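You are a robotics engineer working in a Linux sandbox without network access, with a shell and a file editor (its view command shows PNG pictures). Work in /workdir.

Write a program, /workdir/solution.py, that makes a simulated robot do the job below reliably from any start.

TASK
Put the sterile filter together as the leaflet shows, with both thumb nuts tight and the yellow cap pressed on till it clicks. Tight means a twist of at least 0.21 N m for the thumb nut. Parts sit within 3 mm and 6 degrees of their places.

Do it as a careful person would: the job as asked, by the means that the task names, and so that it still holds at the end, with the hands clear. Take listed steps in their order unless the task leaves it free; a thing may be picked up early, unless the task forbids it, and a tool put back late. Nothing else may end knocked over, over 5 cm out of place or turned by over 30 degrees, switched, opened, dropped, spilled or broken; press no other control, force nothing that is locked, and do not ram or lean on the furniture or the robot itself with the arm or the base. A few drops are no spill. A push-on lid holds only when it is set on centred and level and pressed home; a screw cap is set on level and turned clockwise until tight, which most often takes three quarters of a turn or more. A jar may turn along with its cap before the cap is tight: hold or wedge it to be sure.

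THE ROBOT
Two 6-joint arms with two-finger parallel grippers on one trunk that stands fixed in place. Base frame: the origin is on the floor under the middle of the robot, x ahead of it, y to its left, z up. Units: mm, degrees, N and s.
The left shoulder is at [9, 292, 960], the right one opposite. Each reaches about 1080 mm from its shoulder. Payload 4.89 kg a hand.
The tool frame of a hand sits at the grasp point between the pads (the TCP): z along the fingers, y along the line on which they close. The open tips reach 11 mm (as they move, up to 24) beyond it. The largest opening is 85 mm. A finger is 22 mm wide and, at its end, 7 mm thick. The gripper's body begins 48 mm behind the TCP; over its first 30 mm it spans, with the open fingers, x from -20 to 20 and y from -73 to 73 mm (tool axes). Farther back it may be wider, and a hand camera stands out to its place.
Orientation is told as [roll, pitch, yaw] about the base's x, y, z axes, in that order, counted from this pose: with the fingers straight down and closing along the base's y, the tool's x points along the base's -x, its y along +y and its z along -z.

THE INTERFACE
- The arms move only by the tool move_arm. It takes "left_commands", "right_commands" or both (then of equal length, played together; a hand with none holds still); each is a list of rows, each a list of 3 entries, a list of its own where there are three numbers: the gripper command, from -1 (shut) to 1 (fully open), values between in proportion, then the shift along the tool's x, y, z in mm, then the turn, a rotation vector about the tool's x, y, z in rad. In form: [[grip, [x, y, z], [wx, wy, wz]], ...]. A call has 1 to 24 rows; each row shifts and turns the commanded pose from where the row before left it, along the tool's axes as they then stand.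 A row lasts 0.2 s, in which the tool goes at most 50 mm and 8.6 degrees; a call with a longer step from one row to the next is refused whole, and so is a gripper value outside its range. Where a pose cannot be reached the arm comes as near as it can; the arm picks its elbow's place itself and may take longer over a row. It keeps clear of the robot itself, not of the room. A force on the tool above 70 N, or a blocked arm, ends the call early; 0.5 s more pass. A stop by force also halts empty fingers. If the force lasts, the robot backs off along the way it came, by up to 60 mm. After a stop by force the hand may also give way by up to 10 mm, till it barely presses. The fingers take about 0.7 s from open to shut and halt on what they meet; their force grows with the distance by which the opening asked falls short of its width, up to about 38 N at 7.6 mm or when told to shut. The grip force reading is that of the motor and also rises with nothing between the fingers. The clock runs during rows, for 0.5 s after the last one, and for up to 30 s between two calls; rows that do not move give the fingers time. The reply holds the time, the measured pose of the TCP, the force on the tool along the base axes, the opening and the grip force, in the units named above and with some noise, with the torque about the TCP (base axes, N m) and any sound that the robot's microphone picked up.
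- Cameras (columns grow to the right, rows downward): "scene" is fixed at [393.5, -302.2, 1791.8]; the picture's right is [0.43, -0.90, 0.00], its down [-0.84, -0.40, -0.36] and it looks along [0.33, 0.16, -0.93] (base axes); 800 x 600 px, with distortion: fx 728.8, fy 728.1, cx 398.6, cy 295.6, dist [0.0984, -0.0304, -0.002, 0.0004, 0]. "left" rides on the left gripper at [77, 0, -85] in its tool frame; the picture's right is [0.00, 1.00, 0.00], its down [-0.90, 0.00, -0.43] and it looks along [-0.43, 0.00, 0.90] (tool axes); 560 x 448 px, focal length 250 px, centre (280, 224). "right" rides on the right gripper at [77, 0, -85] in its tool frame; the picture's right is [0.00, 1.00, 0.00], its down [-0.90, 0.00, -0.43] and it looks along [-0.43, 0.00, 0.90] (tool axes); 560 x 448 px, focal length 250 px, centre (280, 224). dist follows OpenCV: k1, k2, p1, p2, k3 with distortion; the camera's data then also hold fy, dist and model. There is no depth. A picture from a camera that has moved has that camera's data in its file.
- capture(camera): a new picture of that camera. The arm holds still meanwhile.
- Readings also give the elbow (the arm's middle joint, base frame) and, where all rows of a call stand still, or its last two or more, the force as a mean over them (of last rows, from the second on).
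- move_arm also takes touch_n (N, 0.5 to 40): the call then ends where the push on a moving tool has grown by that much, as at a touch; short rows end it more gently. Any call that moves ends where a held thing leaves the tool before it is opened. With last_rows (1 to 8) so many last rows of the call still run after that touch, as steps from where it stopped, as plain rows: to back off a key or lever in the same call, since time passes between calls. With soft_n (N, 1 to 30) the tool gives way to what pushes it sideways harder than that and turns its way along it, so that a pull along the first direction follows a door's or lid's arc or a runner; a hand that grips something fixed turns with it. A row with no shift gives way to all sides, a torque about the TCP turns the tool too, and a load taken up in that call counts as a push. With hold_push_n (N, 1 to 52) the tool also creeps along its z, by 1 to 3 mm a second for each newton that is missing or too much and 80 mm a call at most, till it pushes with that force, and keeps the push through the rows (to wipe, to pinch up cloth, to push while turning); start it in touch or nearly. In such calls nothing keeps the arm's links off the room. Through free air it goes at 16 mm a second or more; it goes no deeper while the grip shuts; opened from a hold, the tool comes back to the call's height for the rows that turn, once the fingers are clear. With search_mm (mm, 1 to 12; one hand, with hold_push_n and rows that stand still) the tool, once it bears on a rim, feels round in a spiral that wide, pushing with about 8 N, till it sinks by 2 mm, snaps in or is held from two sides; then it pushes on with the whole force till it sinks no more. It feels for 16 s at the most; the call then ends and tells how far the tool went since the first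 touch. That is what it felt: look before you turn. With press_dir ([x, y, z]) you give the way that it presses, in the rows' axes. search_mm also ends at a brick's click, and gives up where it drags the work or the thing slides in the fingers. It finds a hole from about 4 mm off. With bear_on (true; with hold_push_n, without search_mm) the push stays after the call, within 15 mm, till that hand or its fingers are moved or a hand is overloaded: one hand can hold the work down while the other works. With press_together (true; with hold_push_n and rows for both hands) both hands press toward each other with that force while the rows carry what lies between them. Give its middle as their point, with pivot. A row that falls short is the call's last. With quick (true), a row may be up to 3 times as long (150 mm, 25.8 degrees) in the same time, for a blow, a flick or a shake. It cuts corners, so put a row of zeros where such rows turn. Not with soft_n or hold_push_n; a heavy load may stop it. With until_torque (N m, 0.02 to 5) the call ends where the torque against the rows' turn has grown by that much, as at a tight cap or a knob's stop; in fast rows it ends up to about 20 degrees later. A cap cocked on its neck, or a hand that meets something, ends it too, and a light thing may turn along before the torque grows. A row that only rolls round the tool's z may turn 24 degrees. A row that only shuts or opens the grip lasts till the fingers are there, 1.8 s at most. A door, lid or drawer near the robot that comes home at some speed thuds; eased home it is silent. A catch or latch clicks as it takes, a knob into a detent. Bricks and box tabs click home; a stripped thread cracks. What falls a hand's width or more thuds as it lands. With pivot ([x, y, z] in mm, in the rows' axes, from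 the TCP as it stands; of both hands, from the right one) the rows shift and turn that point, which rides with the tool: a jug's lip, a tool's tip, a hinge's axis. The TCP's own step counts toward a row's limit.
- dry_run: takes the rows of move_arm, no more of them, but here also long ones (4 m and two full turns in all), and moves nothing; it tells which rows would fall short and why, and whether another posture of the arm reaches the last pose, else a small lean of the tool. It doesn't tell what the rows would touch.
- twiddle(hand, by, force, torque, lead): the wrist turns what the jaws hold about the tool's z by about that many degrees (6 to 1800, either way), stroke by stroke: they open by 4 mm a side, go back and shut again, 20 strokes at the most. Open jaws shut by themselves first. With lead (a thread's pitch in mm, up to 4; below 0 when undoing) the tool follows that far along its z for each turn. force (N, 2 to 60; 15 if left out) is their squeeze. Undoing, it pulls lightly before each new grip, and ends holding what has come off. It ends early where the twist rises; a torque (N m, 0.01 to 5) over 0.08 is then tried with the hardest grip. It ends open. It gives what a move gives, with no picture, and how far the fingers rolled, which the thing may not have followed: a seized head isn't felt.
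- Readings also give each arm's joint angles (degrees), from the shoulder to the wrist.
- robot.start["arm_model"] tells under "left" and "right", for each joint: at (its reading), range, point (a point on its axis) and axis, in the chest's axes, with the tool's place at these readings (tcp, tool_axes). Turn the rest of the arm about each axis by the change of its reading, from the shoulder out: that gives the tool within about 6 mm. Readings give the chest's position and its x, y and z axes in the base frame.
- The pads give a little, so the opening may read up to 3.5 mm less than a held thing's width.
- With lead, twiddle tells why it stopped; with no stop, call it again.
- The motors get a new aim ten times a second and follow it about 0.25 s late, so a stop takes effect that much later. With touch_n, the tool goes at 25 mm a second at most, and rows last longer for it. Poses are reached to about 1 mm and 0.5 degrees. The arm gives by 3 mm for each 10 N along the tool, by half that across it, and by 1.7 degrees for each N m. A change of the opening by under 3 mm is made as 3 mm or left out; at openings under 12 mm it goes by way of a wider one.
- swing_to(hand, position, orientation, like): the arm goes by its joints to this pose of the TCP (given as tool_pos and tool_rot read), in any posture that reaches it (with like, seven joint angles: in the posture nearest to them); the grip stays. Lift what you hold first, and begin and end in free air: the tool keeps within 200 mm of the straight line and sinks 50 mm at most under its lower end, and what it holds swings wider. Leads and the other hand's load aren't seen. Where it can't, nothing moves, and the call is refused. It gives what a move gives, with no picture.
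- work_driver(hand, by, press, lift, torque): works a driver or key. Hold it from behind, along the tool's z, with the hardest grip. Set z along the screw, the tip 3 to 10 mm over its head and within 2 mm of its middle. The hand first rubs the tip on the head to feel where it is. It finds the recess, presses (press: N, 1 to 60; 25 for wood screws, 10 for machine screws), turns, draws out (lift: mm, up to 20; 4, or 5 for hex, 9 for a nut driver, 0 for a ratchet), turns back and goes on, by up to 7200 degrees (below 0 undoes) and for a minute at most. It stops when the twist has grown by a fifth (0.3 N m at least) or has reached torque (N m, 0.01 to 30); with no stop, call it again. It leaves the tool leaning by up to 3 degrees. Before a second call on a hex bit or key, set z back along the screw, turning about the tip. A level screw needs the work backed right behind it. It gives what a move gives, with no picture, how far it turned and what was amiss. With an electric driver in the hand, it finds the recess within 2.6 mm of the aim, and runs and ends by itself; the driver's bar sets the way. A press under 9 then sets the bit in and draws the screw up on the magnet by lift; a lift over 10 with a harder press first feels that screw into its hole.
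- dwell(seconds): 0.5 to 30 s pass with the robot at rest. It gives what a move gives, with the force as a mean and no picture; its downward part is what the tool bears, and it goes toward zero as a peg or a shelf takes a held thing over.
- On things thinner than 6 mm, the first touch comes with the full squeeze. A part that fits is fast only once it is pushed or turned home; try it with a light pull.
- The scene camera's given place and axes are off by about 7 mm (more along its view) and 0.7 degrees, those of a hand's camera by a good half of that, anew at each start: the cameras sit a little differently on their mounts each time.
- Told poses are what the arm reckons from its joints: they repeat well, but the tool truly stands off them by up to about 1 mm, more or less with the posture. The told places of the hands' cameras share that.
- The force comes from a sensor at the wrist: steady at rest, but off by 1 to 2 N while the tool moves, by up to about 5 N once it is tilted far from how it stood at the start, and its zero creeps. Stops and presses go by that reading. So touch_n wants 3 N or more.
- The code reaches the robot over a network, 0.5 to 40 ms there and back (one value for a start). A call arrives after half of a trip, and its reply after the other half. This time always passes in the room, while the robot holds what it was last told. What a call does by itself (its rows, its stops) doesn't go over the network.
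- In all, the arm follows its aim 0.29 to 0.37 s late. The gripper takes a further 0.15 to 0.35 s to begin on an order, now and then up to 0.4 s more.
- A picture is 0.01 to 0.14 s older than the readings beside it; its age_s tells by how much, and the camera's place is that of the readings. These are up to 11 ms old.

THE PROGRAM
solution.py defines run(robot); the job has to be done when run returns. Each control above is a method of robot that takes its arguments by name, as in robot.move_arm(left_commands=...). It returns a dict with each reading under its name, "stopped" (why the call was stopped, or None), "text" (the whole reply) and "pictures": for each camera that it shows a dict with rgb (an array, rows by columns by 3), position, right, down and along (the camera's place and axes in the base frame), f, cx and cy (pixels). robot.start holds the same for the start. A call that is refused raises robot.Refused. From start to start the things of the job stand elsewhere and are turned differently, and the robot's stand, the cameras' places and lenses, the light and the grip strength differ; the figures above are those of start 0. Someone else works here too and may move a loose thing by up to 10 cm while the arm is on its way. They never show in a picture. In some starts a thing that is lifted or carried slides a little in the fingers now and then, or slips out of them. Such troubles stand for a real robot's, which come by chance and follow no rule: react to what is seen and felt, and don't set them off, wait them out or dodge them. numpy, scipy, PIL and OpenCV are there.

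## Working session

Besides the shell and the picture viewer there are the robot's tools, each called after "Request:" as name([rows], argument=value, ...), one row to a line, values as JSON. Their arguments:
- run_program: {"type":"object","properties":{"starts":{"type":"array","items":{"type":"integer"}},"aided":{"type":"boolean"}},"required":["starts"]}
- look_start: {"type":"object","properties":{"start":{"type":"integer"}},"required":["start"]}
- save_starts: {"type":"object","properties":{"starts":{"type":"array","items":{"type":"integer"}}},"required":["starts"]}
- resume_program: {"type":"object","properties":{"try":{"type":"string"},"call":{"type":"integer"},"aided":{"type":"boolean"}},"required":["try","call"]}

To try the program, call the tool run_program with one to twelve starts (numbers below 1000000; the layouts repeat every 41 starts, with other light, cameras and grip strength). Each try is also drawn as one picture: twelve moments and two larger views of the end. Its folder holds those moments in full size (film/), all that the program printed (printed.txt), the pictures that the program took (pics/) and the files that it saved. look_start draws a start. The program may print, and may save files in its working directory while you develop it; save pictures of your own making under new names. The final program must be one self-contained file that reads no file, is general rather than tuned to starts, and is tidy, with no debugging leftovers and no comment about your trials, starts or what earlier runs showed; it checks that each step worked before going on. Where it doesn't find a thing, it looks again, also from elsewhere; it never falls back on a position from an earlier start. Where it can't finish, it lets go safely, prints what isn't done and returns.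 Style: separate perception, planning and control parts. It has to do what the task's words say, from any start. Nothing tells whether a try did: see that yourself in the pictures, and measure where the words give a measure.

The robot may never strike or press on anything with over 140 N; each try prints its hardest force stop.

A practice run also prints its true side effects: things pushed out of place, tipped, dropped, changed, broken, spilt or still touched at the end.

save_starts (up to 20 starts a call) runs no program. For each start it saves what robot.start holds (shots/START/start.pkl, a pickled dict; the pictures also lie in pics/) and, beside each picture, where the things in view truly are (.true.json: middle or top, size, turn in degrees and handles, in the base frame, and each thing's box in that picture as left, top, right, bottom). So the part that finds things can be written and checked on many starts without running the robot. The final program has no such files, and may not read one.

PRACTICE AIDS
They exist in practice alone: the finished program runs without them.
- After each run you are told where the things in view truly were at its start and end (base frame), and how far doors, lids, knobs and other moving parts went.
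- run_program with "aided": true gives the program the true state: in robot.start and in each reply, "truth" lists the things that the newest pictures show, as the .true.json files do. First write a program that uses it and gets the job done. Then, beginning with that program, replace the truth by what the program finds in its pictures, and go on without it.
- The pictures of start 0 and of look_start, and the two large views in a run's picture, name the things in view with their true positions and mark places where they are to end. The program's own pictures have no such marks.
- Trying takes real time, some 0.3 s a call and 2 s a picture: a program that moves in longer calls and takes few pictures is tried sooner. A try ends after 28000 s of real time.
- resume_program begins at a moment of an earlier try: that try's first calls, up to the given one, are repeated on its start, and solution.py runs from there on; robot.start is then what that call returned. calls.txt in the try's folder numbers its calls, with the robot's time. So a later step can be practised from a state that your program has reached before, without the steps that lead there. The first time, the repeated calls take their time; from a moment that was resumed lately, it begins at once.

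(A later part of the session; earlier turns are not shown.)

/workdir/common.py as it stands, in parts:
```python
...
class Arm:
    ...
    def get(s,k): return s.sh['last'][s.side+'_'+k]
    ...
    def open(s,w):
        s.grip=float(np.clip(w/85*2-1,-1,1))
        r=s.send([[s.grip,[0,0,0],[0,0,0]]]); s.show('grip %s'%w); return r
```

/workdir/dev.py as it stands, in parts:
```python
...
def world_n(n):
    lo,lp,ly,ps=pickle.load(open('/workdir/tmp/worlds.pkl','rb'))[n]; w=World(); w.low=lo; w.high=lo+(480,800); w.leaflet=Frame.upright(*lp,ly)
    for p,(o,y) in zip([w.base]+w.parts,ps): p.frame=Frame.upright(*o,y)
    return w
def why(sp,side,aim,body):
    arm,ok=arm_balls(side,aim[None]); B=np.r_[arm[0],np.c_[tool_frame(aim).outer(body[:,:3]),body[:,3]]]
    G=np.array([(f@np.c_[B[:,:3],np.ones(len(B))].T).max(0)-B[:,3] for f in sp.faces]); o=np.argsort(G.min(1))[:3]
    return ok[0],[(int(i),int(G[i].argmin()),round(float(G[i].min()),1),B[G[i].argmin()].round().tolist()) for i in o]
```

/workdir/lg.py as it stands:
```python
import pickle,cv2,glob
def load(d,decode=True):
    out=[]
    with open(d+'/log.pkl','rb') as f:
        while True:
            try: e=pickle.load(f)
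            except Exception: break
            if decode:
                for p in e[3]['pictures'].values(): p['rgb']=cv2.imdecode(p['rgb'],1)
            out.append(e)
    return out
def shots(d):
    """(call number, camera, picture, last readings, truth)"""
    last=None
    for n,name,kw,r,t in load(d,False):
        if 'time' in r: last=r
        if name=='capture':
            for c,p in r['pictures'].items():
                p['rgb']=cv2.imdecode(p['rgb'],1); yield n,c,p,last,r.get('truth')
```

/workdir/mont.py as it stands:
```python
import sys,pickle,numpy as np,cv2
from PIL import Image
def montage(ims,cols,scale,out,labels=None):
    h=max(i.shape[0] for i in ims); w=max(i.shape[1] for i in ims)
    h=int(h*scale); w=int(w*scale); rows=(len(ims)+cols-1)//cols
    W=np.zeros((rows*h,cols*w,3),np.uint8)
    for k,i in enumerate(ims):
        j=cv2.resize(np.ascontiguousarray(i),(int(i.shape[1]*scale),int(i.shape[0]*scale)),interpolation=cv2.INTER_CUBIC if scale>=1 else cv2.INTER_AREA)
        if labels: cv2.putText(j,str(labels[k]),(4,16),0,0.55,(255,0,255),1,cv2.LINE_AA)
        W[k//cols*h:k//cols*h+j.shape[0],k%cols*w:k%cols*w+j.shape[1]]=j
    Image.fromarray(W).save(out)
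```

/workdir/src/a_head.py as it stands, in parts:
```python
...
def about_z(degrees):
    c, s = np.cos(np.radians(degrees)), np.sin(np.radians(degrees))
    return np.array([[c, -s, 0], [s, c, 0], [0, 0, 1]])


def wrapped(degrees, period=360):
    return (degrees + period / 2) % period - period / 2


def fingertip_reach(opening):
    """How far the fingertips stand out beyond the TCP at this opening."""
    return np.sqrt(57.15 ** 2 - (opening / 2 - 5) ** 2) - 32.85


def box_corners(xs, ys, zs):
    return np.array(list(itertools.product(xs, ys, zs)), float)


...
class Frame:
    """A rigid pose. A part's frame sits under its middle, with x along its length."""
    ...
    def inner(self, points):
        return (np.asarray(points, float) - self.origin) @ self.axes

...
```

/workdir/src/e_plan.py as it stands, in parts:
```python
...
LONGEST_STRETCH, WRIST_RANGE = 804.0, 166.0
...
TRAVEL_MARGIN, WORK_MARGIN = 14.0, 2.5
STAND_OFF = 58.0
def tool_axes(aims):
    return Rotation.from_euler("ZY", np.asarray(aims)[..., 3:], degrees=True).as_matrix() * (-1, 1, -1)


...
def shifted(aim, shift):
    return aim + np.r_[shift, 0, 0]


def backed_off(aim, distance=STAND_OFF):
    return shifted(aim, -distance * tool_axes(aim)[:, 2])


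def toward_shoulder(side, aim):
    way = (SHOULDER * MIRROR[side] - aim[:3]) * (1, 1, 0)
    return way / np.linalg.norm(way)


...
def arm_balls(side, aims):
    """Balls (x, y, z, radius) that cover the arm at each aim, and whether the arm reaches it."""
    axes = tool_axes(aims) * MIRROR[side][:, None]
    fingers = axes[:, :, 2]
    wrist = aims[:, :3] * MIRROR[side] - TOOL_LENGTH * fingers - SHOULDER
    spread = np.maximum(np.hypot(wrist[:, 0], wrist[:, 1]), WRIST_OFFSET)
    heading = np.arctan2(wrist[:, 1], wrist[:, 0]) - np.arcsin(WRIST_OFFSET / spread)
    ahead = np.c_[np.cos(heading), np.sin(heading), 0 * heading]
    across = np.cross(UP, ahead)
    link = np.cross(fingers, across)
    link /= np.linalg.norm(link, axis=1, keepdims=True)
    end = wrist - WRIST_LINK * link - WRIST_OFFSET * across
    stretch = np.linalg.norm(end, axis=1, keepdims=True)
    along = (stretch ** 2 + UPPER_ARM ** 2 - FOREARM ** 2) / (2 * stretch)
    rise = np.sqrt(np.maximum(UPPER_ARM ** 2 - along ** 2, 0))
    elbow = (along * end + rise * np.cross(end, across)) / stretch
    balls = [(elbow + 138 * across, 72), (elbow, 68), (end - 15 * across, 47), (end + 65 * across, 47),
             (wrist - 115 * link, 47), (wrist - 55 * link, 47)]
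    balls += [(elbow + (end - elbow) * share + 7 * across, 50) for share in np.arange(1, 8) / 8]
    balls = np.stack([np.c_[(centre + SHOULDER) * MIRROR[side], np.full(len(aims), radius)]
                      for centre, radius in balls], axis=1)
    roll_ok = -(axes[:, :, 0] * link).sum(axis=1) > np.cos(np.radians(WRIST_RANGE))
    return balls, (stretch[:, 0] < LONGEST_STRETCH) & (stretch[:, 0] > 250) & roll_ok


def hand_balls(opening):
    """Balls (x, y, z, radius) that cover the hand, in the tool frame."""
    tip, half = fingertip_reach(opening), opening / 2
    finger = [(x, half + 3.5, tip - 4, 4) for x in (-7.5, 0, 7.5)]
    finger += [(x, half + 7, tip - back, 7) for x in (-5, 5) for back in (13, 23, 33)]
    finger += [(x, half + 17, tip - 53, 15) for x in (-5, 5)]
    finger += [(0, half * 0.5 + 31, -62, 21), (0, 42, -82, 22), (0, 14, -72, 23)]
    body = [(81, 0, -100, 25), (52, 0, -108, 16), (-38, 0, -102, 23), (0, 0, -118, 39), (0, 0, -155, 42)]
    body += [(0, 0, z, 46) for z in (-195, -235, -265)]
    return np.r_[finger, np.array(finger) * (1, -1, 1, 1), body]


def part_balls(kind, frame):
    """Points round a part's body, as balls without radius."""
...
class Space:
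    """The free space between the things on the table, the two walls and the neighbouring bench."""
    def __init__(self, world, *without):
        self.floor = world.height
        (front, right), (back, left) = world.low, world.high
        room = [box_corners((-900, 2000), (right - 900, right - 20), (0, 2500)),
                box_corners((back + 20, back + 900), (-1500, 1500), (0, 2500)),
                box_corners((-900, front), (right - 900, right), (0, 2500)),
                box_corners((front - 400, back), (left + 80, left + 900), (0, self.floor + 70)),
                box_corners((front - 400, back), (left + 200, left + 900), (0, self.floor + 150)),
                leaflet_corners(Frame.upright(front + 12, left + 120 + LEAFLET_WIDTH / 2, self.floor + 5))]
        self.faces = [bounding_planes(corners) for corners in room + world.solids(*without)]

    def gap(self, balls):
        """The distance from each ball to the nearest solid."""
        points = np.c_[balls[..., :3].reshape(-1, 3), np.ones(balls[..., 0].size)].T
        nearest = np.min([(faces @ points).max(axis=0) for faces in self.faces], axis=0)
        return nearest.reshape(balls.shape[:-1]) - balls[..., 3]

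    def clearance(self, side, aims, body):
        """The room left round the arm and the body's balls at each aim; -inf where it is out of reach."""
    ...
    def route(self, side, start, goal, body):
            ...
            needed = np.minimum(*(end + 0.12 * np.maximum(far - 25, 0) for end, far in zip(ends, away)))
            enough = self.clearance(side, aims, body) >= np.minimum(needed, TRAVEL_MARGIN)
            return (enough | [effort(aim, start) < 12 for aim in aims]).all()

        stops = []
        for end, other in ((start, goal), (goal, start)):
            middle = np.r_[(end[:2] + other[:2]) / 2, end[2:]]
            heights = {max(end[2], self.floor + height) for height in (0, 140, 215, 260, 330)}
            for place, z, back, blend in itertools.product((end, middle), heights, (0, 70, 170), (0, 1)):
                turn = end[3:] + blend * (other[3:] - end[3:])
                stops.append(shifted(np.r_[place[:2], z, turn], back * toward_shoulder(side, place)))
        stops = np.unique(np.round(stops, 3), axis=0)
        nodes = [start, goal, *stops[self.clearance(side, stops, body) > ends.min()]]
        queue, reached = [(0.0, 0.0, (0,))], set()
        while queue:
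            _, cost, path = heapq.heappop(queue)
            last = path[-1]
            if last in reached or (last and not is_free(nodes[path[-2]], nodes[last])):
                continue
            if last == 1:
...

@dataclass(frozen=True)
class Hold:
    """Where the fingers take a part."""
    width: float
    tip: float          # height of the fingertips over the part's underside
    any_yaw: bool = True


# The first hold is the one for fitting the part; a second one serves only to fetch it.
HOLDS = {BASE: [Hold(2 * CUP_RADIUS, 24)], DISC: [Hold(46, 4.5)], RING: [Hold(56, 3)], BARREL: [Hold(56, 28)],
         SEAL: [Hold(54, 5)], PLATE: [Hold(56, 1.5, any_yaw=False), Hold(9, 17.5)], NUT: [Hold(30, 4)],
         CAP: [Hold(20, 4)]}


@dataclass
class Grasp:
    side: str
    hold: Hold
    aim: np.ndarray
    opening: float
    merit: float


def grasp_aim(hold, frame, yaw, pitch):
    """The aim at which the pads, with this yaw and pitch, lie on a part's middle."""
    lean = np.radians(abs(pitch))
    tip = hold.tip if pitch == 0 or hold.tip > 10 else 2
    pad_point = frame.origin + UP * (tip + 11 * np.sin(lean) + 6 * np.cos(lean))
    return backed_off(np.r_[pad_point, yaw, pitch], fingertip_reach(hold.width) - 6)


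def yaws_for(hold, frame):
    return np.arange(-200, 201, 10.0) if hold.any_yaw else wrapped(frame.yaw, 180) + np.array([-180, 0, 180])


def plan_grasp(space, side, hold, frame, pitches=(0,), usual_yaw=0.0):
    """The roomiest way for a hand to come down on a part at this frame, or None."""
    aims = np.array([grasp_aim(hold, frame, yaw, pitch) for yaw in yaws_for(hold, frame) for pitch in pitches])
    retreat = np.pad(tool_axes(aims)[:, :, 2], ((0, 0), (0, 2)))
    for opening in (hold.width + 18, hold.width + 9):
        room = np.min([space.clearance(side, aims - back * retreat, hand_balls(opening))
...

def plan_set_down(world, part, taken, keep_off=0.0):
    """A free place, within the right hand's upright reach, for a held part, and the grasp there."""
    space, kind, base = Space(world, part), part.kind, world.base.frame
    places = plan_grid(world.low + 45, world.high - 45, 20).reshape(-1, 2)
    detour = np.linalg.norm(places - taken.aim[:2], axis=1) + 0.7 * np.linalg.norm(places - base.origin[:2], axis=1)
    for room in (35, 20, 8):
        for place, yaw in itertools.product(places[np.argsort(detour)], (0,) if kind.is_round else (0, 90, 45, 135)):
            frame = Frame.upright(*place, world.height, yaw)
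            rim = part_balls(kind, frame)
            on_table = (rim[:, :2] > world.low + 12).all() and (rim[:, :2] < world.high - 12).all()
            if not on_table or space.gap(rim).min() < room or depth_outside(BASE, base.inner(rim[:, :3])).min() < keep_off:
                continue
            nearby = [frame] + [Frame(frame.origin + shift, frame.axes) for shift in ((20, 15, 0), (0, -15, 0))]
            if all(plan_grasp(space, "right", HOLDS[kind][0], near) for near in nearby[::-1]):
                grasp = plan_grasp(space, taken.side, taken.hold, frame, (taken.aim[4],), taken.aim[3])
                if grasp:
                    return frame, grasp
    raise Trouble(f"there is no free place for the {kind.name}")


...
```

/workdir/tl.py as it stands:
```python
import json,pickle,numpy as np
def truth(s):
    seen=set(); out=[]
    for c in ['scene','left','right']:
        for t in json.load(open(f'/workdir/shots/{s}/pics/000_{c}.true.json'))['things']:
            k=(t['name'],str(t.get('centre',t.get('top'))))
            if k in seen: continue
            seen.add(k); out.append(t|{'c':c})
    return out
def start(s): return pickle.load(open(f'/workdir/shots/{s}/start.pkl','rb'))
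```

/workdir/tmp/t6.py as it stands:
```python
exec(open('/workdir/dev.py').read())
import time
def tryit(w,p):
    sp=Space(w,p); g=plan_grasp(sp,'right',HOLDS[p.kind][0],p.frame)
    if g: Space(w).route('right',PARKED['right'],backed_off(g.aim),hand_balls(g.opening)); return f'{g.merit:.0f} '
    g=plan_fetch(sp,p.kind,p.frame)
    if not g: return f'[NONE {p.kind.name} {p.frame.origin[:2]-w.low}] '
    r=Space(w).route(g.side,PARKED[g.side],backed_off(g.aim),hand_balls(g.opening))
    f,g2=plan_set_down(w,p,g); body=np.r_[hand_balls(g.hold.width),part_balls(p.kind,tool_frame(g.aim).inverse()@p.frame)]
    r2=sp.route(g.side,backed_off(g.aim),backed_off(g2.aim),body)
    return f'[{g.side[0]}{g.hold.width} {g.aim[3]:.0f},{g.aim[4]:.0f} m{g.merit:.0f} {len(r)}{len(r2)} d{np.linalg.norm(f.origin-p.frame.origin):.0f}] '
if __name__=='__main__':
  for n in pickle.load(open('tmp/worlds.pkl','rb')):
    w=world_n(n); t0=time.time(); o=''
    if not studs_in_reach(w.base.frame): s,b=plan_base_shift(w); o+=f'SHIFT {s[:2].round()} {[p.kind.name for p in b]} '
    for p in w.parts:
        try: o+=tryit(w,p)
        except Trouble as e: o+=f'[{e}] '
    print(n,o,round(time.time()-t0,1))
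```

View /workdir/tmp/m.png

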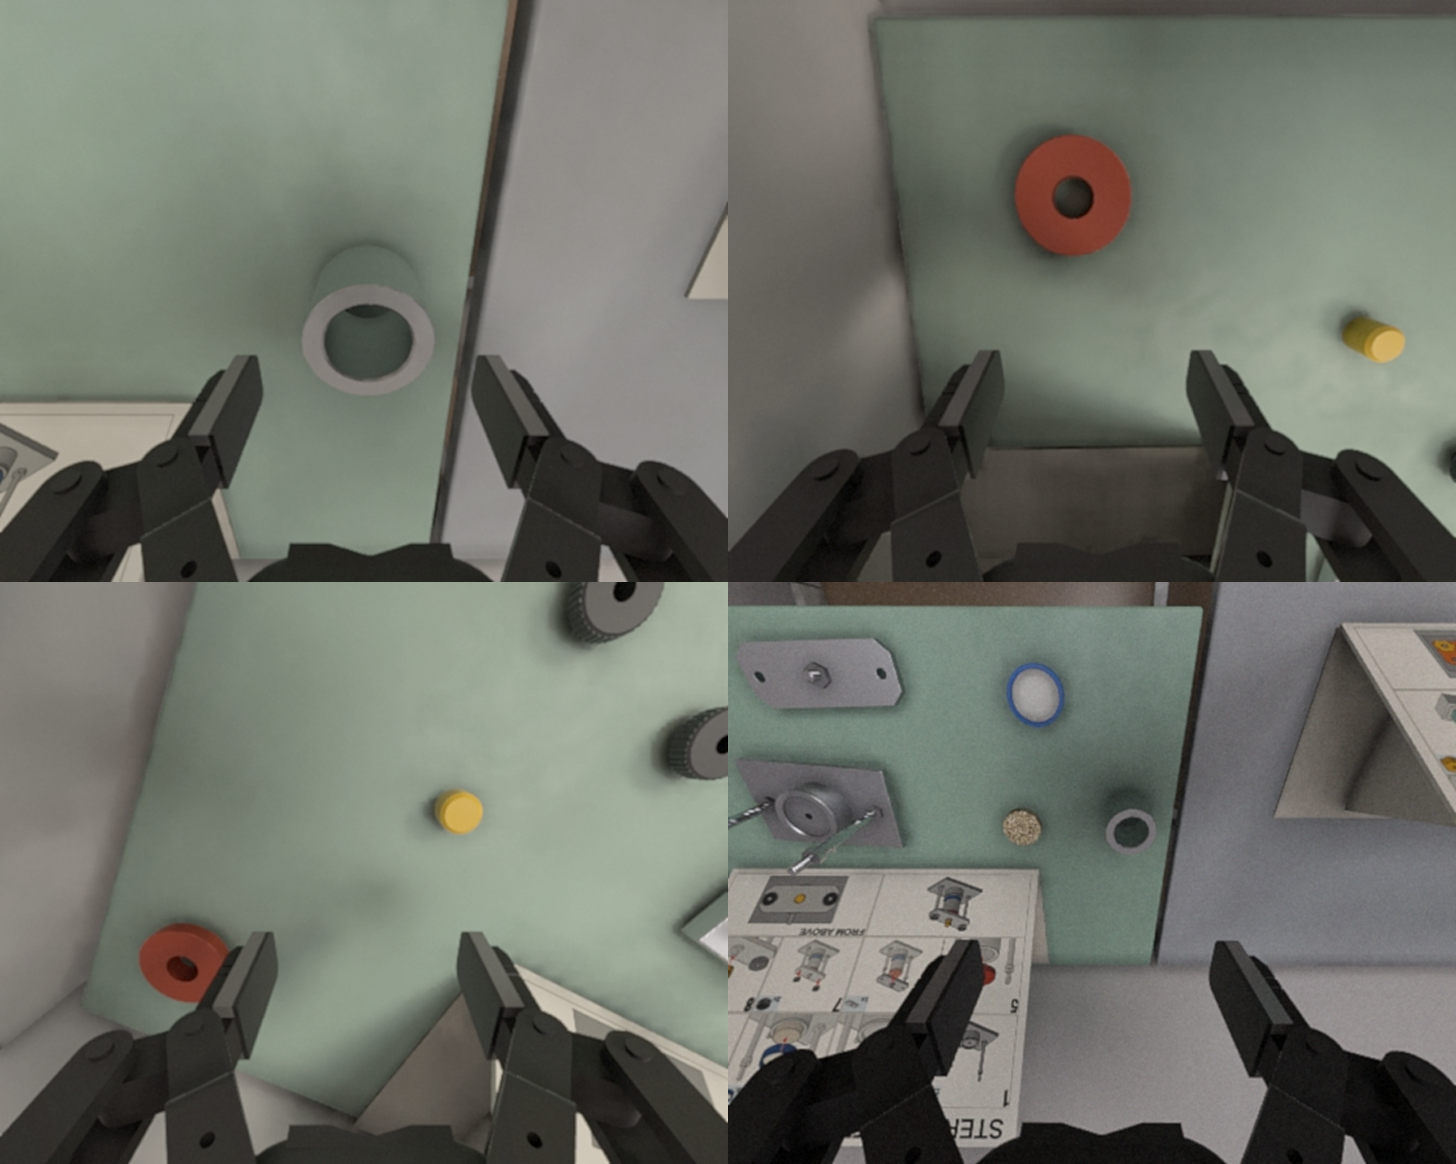

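```bash
cd /workdir && python3 - <<'E'
s=open('src/e_plan.py').read()
s=s.replace("(end - 15 * across, 47), (end + 65 * across, 47),\n             (wrist - 115 * link, 47), (wrist - 55 * link, 47)]","(end - 15 * across, 41), (end + 65 * across, 45),\n             (wrist - 115 * link, 45), (wrist - 55 * link, 45)]")
s=s.replace("box_corners((-900, front), (right - 900, right), (0, 2500))","box_corners((-900, front - 45), (right - 900, right + 5), (0, 2500))")
s=s.replace("(0, 0, -118, 39), (0, 0, -155, 42)]\n    body += [(0, 0, z, 46) for z in (-195, -235, -265)]","(0, 0, -118, 39), (0, 0, -145, 40)]\n    body += [(0, 0, z, 44) for z in (-175, -205, -235, -265)]")
a=s.index("@dataclass\nclass Grasp"); b=s.index("def plan_set_down")
s=s[:a]+'''@dataclass
class Grasp:
    side: str
    hold: Hold
    aim: np.ndarray
    before: np.ndarray      # the aim from which the hand goes straight in
    opening: float
    merit: float


def grasp_aims(hold, frame, turns):
    """The aims at which the pads lie on a part's middle, for these rows of (yaw, pitch)."""
    turns = np.atleast_2d(turns)
    lean = np.radians(abs(turns[:, 1:]))
    tip = np.where((lean == 0) | (hold.tip > 10), hold.tip, 2)
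    pad_points = frame.origin + UP * (tip + 11 * np.sin(lean) + 6 * np.cos(lean))
    return backed_off(np.c_[pad_points, turns], fingertip_reach(hold.width) - 6)


def plan_grasp(space, side, hold, frame, pitches=(0,), usual_yaw=0.0, rise=STAND_OFF, margin=WORK_MARGIN):
    """The roomiest way for a hand to come down on a part at this frame, or None."""
    yaws = np.arange(-200, 201, 5.0) if hold.any_yaw else wrapped(frame.yaw, 180) + np.array([-180, 0, 180])
    every_aim = grasp_aims(hold, frame, list(itertools.product(yaws, pitches)))
    grasps = []
    for play in (18, 8):
        body = hand_balls(hold.width + play)
        room_there = space.clearance(side, every_aim, body)
        aims, room_there = every_aim[room_there >= margin], room_there[room_there >= margin]
        if not len(aims):
            continue
        approaches = [shifted(aims, rise * UP)]
        if any(pitches):
            approaches += [backed_off(aims), shifted(aims, (-rise / 2, 0, rise))]
        for befores in approaches:
            rooms = [space.clearance(side, between, body) for between in np.linspace(aims, befores, int(rise / 19) + 1)[1:]]
            room = np.min(rooms + [room_there], axis=0)
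            merit = (np.minimum(room, 18) + 0.6 * play - 0.25 * abs(aims[:, 4]) - 0.02 * abs(aims[:, 3] - usual_yaw)
                     - 100 * (room < margin))
            best = merit.argmax()
            if room[best] >= margin:
                grasps.append(Grasp(side, hold, aims[best], befores[best], hold.width + play, merit[best]))
    return max(grasps, key=lambda grasp: grasp.merit, default=None)


def plan_fetch(space, kind, frame, margin=WORK_MARGIN):
    """The best grasp by either hand, leaning as need be, or None."""
    grasps = [plan_grasp(space, side, hold, frame, range(-51, 52, 3), margin=margin)
              for side in MIRROR for hold in HOLDS[kind]]
    return max(filter(None, grasps), default=None,
               key=lambda grasp: grasp.merit + 3 * (grasp.side == "right") + 6 * (grasp.hold is HOLDS[kind][0]))


'''+s[b:]
s=s.replace('''def backed_off(aim, distance=STAND_OFF):
    return shifted(aim, -distance * tool_axes(aim)[:, 2])
''','''def backed_off(aims, distance=STAND_OFF):
    return aims - distance * tool_axes(aims)[..., 2] @ np.eye(3, 5)
''')
open('src/e_plan.py','w').write(s)
s=open('tmp/t6.py').read()
s=s.replace("backed_off(g.aim)","g.before").replace("backed_off(g2.aim)","g2.before").replace("{g.merit:.0f}","{g.merit-10.8:.0f}")
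open('tmp/t6.py','w').write(s)
E
python3 tmp/t6.py; python3 - <<'E'
exec(open('/workdir/dev.py').read())
import tl
for n in pickle.load(open('/workdir/tmp/worlds.pkl','rb')):
    w=world_n(n); print([((np.array(q['centre'][:2])-w.low).tolist(),q.get('size'),q.get('handles')) for q in tl.truth(n%41) if q['name']=='door'][:1],end='')
E
```

```text
1 18 [r56 0,-12 m15 11 d123] [l56 0,-6 m16 11 d145] 18 16 [r30 -55,-18 m12 23 d317] [the right hand finds no free way] 18  6.1
10 [l46 -10,-36 m9 12 d437] 17 18 18 6 [the right hand finds no free way] [the right hand finds no free way] [r20 -75,-21 m11 21 d159]  5.0
13 17 [r56 20,-18 m13 11 d105] 18 [r54 -45,-9 m15 11 d32] 1 18 18 18  2.9
15 [r46 0,-3 m17 11 d44] 18 [r56 5,-24 m12 11 d161] 18 17 18 18 [r20 -75,-6 m15 11 d81]  5.1
3 18 18 [r56 10,-3 m17 23 d52] 18 16 [NONE thumb nut [361. 125.]] [the right hand finds no free way] 18  4.3
6 18 18 [r56 10,-21 m13 11 d135] 18 [r9 -75,-15 m13 12 d474] 18 18 15  3.3
41 18 18 [r56 0,-3 m17 11 d45] [the right hand finds no free way] 16 [the right hand finds no free way] 18 [r20 -50,-6 m15 11 d20]  6.3
43 18 18 18 18 [r56 60,9 m15 11 d28] 17 18 18  1.8
48 18 [r56 0,-6 m16 11 d79] [l56 -15,-21 m10 22 d472] 18 16 [the right hand finds no free way] [r30 -85,-24 m10 21 d187] 18  4.5
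55 [r46 10,-9 m16 11 d94] 18 18 18 17 18 [r30 5,-21 m-9 12 d158] 7  2.5
58 [r46 0,-3 m17 11 d143] 18 18 18 17 5 18 [r20 -60,-15 m13 21 d126]  3.9
60 17 18 18 18 16 18 [r30 65,27 m10 11 d164] 18  1.5
61 18 17 18 [r54 -45,-9 m15 11 d54] 16 [r30 60,27 m10 21 d110] 18 18  1.9
63 SHIFT [-54.  -7.] ['head plate'] [r46 20,-15 m14 11 d103] 18 18 18 6 [r30 65,15 m13 21 d61] [r30 -75,-21 m11 11 d90] 18  3.2
64 18 [r56 0,-3 m17 11 d49] 18 18 16 18 [r30 -55,-12 m14 11 d105] 18  2.8
66 SHIFT [-37. -31.] ['head plate'] [l46 0,0 m18 11 d98] 18 [l56 -15,-12 m15 11 d187] 18 8 [r30 70,21 m11 21 d97] 18 18  4.6
67 18 [r56 15,-12 m15 11 d107] [l56 5,-27 m8 31 d194] [r54 55,12 m14 21 d50] 5 16 18 17  4.1
69 18 18 18 18 16 [r30 60,12 m14 21 d218] 14 [r20 -45,-6 m16 11 d29]  3.1
[([-560.0, -42.0], None, [[-122.0, -542.0, 978.0]])][][][][][][][([-560.0, -42.0], None, [[-172.0, -592.0, 978.0]])][][][([-560.0, -42.0], None, [[-172.0, -542.0, 978.0]])][][][][][([-560.0, -42.0], None, [[-122.0, -542.0, 978.0]])][][]
```

```bash
cd /workdir && python3 - <<'E'
s=open('src/e_plan.py').read()
s=s.replace("""    return balls, (stretch""","""    roll_ok &= abs(np.degrees(heading) - aims[:, 3] * MIRROR[side][1]) < WRIST_RANGE
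    return balls, (stretch""")
open('src/e_plan.py','w').write(s)
E
python3 tmp/t6.py | grep "way\|NONE"; cat > tmp/t7.py <<'E'
exec(open('/workdir/dev.py').read())
for n,i in ((3,5),(41,3),(41,5),(10,5)):
    w=world_n(n); p=w.parts[i]; sp=Space(w,p); print(n,p.kind.name,p.frame.origin,p.frame.yaw,w.low,w.leaflet.origin)
    g=plan_fetch(sp,p.kind,p.frame) or plan_fetch(sp,p.kind,p.frame,0) or plan_fetch(sp,p.kind,p.frame,-4); print(g); body=hand_balls(g.opening); print(why(sp,g.side,g.aim,body),why(sp,g.side,g.before,body),sep='\n')
E
python3 tmp/t7.py
```

```text
1 18 [r56 0,-12 m15 11 d123] [l56 0,-6 m16 11 d145] 18 16 [r30 -55,-18 m12 23 d317] [the right hand finds no free way] 18  5.5
10 [l46 -10,-36 m9 12 d437] 17 18 18 6 [the right hand finds no free way] [the right hand finds no free way] [r20 -75,-21 m11 21 d159]  4.7
3 18 18 [r56 10,-3 m17 23 d52] 18 16 [NONE thumb nut [361. 125.]] [the right hand finds no free way] 18  4.2
41 18 18 [r56 0,-3 m17 11 d45] [the right hand finds no free way] 16 [the right hand finds no free way] 18 [r20 -50,-6 m15 11 d20]  4.7
48 18 [r56 0,-6 m16 11 d79] [l56 -15,-21 m10 22 d472] 18 16 [the right hand finds no free way] [r30 -85,-24 m10 21 d187] 18  4.4
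3 thumb nut [ 971. -455.  740.] -59.00000000000001 [ 610. -580.] [ 901. -188.  740.]
Grasp(side='right', hold=Hold(width=30, tip=4, any_yaw=True), aim=array([ 969.64, -452.64,  766.85,  -60.  ,   -9.  ]), before=array([ 969.64, -452.64,  824.85,  -60.  ,   -9.  ]), opening=48, merit=np.float64(7.004039393655806))
(np.True_, [(19, 44, -0.3, [960.0, -437.0, 883.0, 39.0]), (0, 2, 6.8, [830.0, -552.0, 996.0, 41.0]), (2, 1, 26.5, [458.0, -480.0, 1097.0, 68.0])])
(np.True_, [(19, 25, 0.5, [1000.0, -421.0, 906.0, 22.0]), (0, 2, 6.8, [830.0, -552.0, 1054.0, 41.0]), (2, 1, 27.7, [450.0, -479.0, 1118.0, 68.0])])
41 seal [ 944. -441.  740.] -161.0 [ 560. -580.] [ 843. -160.  740.]
Grasp(side='right', hold=Hold(width=54, tip=5, any_yaw=True), aim=array([ 944.93, -439.89,  762.94,   50.  ,    6.  ]), before=array([ 944.93, -439.89,  820.94,   50.  ,    6.  ]), opening=72, merit=np.float64(14.362082913186029))
(np.True_, [(0, 2, 6.1, [840.0, -553.0, 1009.0, 41.0]), (19, 49, 6.9, [963.0, -419.0, 1026.0, 44.0]), (2, 1, 26.3, [462.0, -481.0, 1084.0, 68.0])])
(np.True_, [(0, 2, 6.1, [840.0, -553.0, 1067.0, 41.0]), (19, 43, 9.8, [976.0, -403.0, 918.0, 23.0]), (2, 1, 27.2, [456.0, -480.0, 1101.0, 68.0])])
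41 thumb nut [ 696. -427.  740.] 40.0 [ 560. -580.] [ 843. -160.  740.]
Grasp(side='right', hold=Hold(width=30, tip=4, any_yaw=True), aim=array([ 697.58, -426.09,  766.44,   30.  ,    6.  ]), before=array([ 697.58, -426.09,  824.44,   30.  ,    6.  ]), opening=48, merit=np.float64(26.699999999999996))
(np.True_, [(0, 2, 18.7, [593.0, -540.0, 1015.0, 41.0]), (2, 11, 19.7, [529.0, -505.0, 1084.0, 50.0]), (17, 17, 33.0, [687.0, -397.0, 768.0, 7.0])])
(np.True_, [(0, 2, 18.7, [593.0, -540.0, 1073.0, 41.0]), (2, 11, 21.2, [521.0, -504.0, 1133.0, 50.0]), (17, 13, 61.3, [689.0, -399.0, 807.0, 4.0])])
10 thumb nut [ 802. -434.  740.] -59.99999999999999 [ 660. -580.] [ 941.13 -241.98  740.  ]
Grasp(side='right', hold=Hold(width=30, tip=4, any_yaw=True), aim=array([ 802.91, -432.42,  766.44,   60.  ,    6.  ]), before=array([ 802.91, -432.42,  824.44,   60.  ,    6.  ]), opening=48, merit=np.float64(26.099999999999998))
(np.True_, [(0, 2, 18.0, [692.0, -541.0, 1011.0, 41.0]), (2, 11, 18.9, [617.0, -506.0, 1067.0, 50.0]), (17, 19, 26.8, [773.0, -422.0, 759.0, 7.0])])
(np.True_, [(0, 2, 18.0, [692.0, -541.0, 1069.0, 41.0]), (2, 11, 19.8, [612.0, -505.0, 1117.0, 50.0]), (17, 15, 56.1, [774.0, -427.0, 808.0, 4.0])])
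```

```bash
cd /workdir && python3 - <<'E'
s=open('src/e_plan.py').read()
s=s.replace("""            for place, z, back, blend in itertools.product((end, middle), heights, (0, 70, 170), (0, 1)):
                turn = end[3:] + blend * (other[3:] - end[3:])
                stops.append(shifted(np.r_[place[:2], z, turn], back * toward_shoulder(side, place)))
""","""            inward = shifted(end, (0, 80, 0) * MIRROR[side])
            for place, z, back, turn in itertools.product((end, middle, inward), heights, (0, 70, 170), (end, other)):
                stops.append(shifted(np.r_[place[:2], z, turn[3:]], back * toward_shoulder(side, place)))
""")
open('src/e_plan.py','w').write(s)
E
python3 tmp/t6.py | grep "way\|NONE"; cat > tmp/t9.py <<'E'
__name__='x'
exec(open('/workdir/tmp/t6.py').read())
rng=np.random.default_rng(0); n_all=0
for n in pickle.load(open('tmp/worlds.pkl','rb')):
    for i in range(8):
      for rep in range(2):
        w=world_n(n); p=w.parts[i]; sp=Space(w,p); f0=p.frame
        for _ in range(50):
            a=rng.random()*360; f=Frame(f0.origin+about_z(a)@[rng.uniform(60,100),0,0],f0.axes); rim=part_balls(p.kind,f)
            if (rim[:,:2]>w.low).all() and (rim[:,:2]<w.high).all() and sp.gap(rim).min()>15: break
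        else: continue
        p.frame=f; n_all+=1
        try: o=tryit(w,p)
        except Trouble as e: o=f'[{e} {p.kind.name}] way'
        if 'NONE' in o or 'way' in o: print(n,o,f.origin[:2].round(),'leaflet',(w.leaflet.inner(f.origin)[:2]).round())
print(n_all)
E
python3 tmp/t9.py
```

```text
3 18 18 [r56 10,-3 m17 22 d52] 18 16 [NONE thumb nut [361. 125.]] [r30 30,9 m15 21 d51] 18  3.9
41 18 18 [r56 0,-3 m17 11 d45] [the right hand finds no free way] 16 4 18 [r20 -50,-6 m15 11 d20]  5.9
1 [the right hand finds no free way thumb nut] way [ 961. -422.] leaflet [ -32. -262.]
10 [NONE support disc [446.46 635.66]]  [1106.   56.] leaflet [150. 306.]
15 [NONE barrel [356.76 684.44]]  [1017.    4.] leaflet [ 74. 264.]
55 [NONE thumb nut [431.8 162.6]]  [1092. -467.] leaflet [ 149. -257.]
67 [NONE barrel [427.97 688.5 ]]  [1088.   59.] leaflet [153. 280.]
67 [NONE barrel [412.17 767.6 ]]  [1072.  138.] leaflet [138. 359.]
286
```

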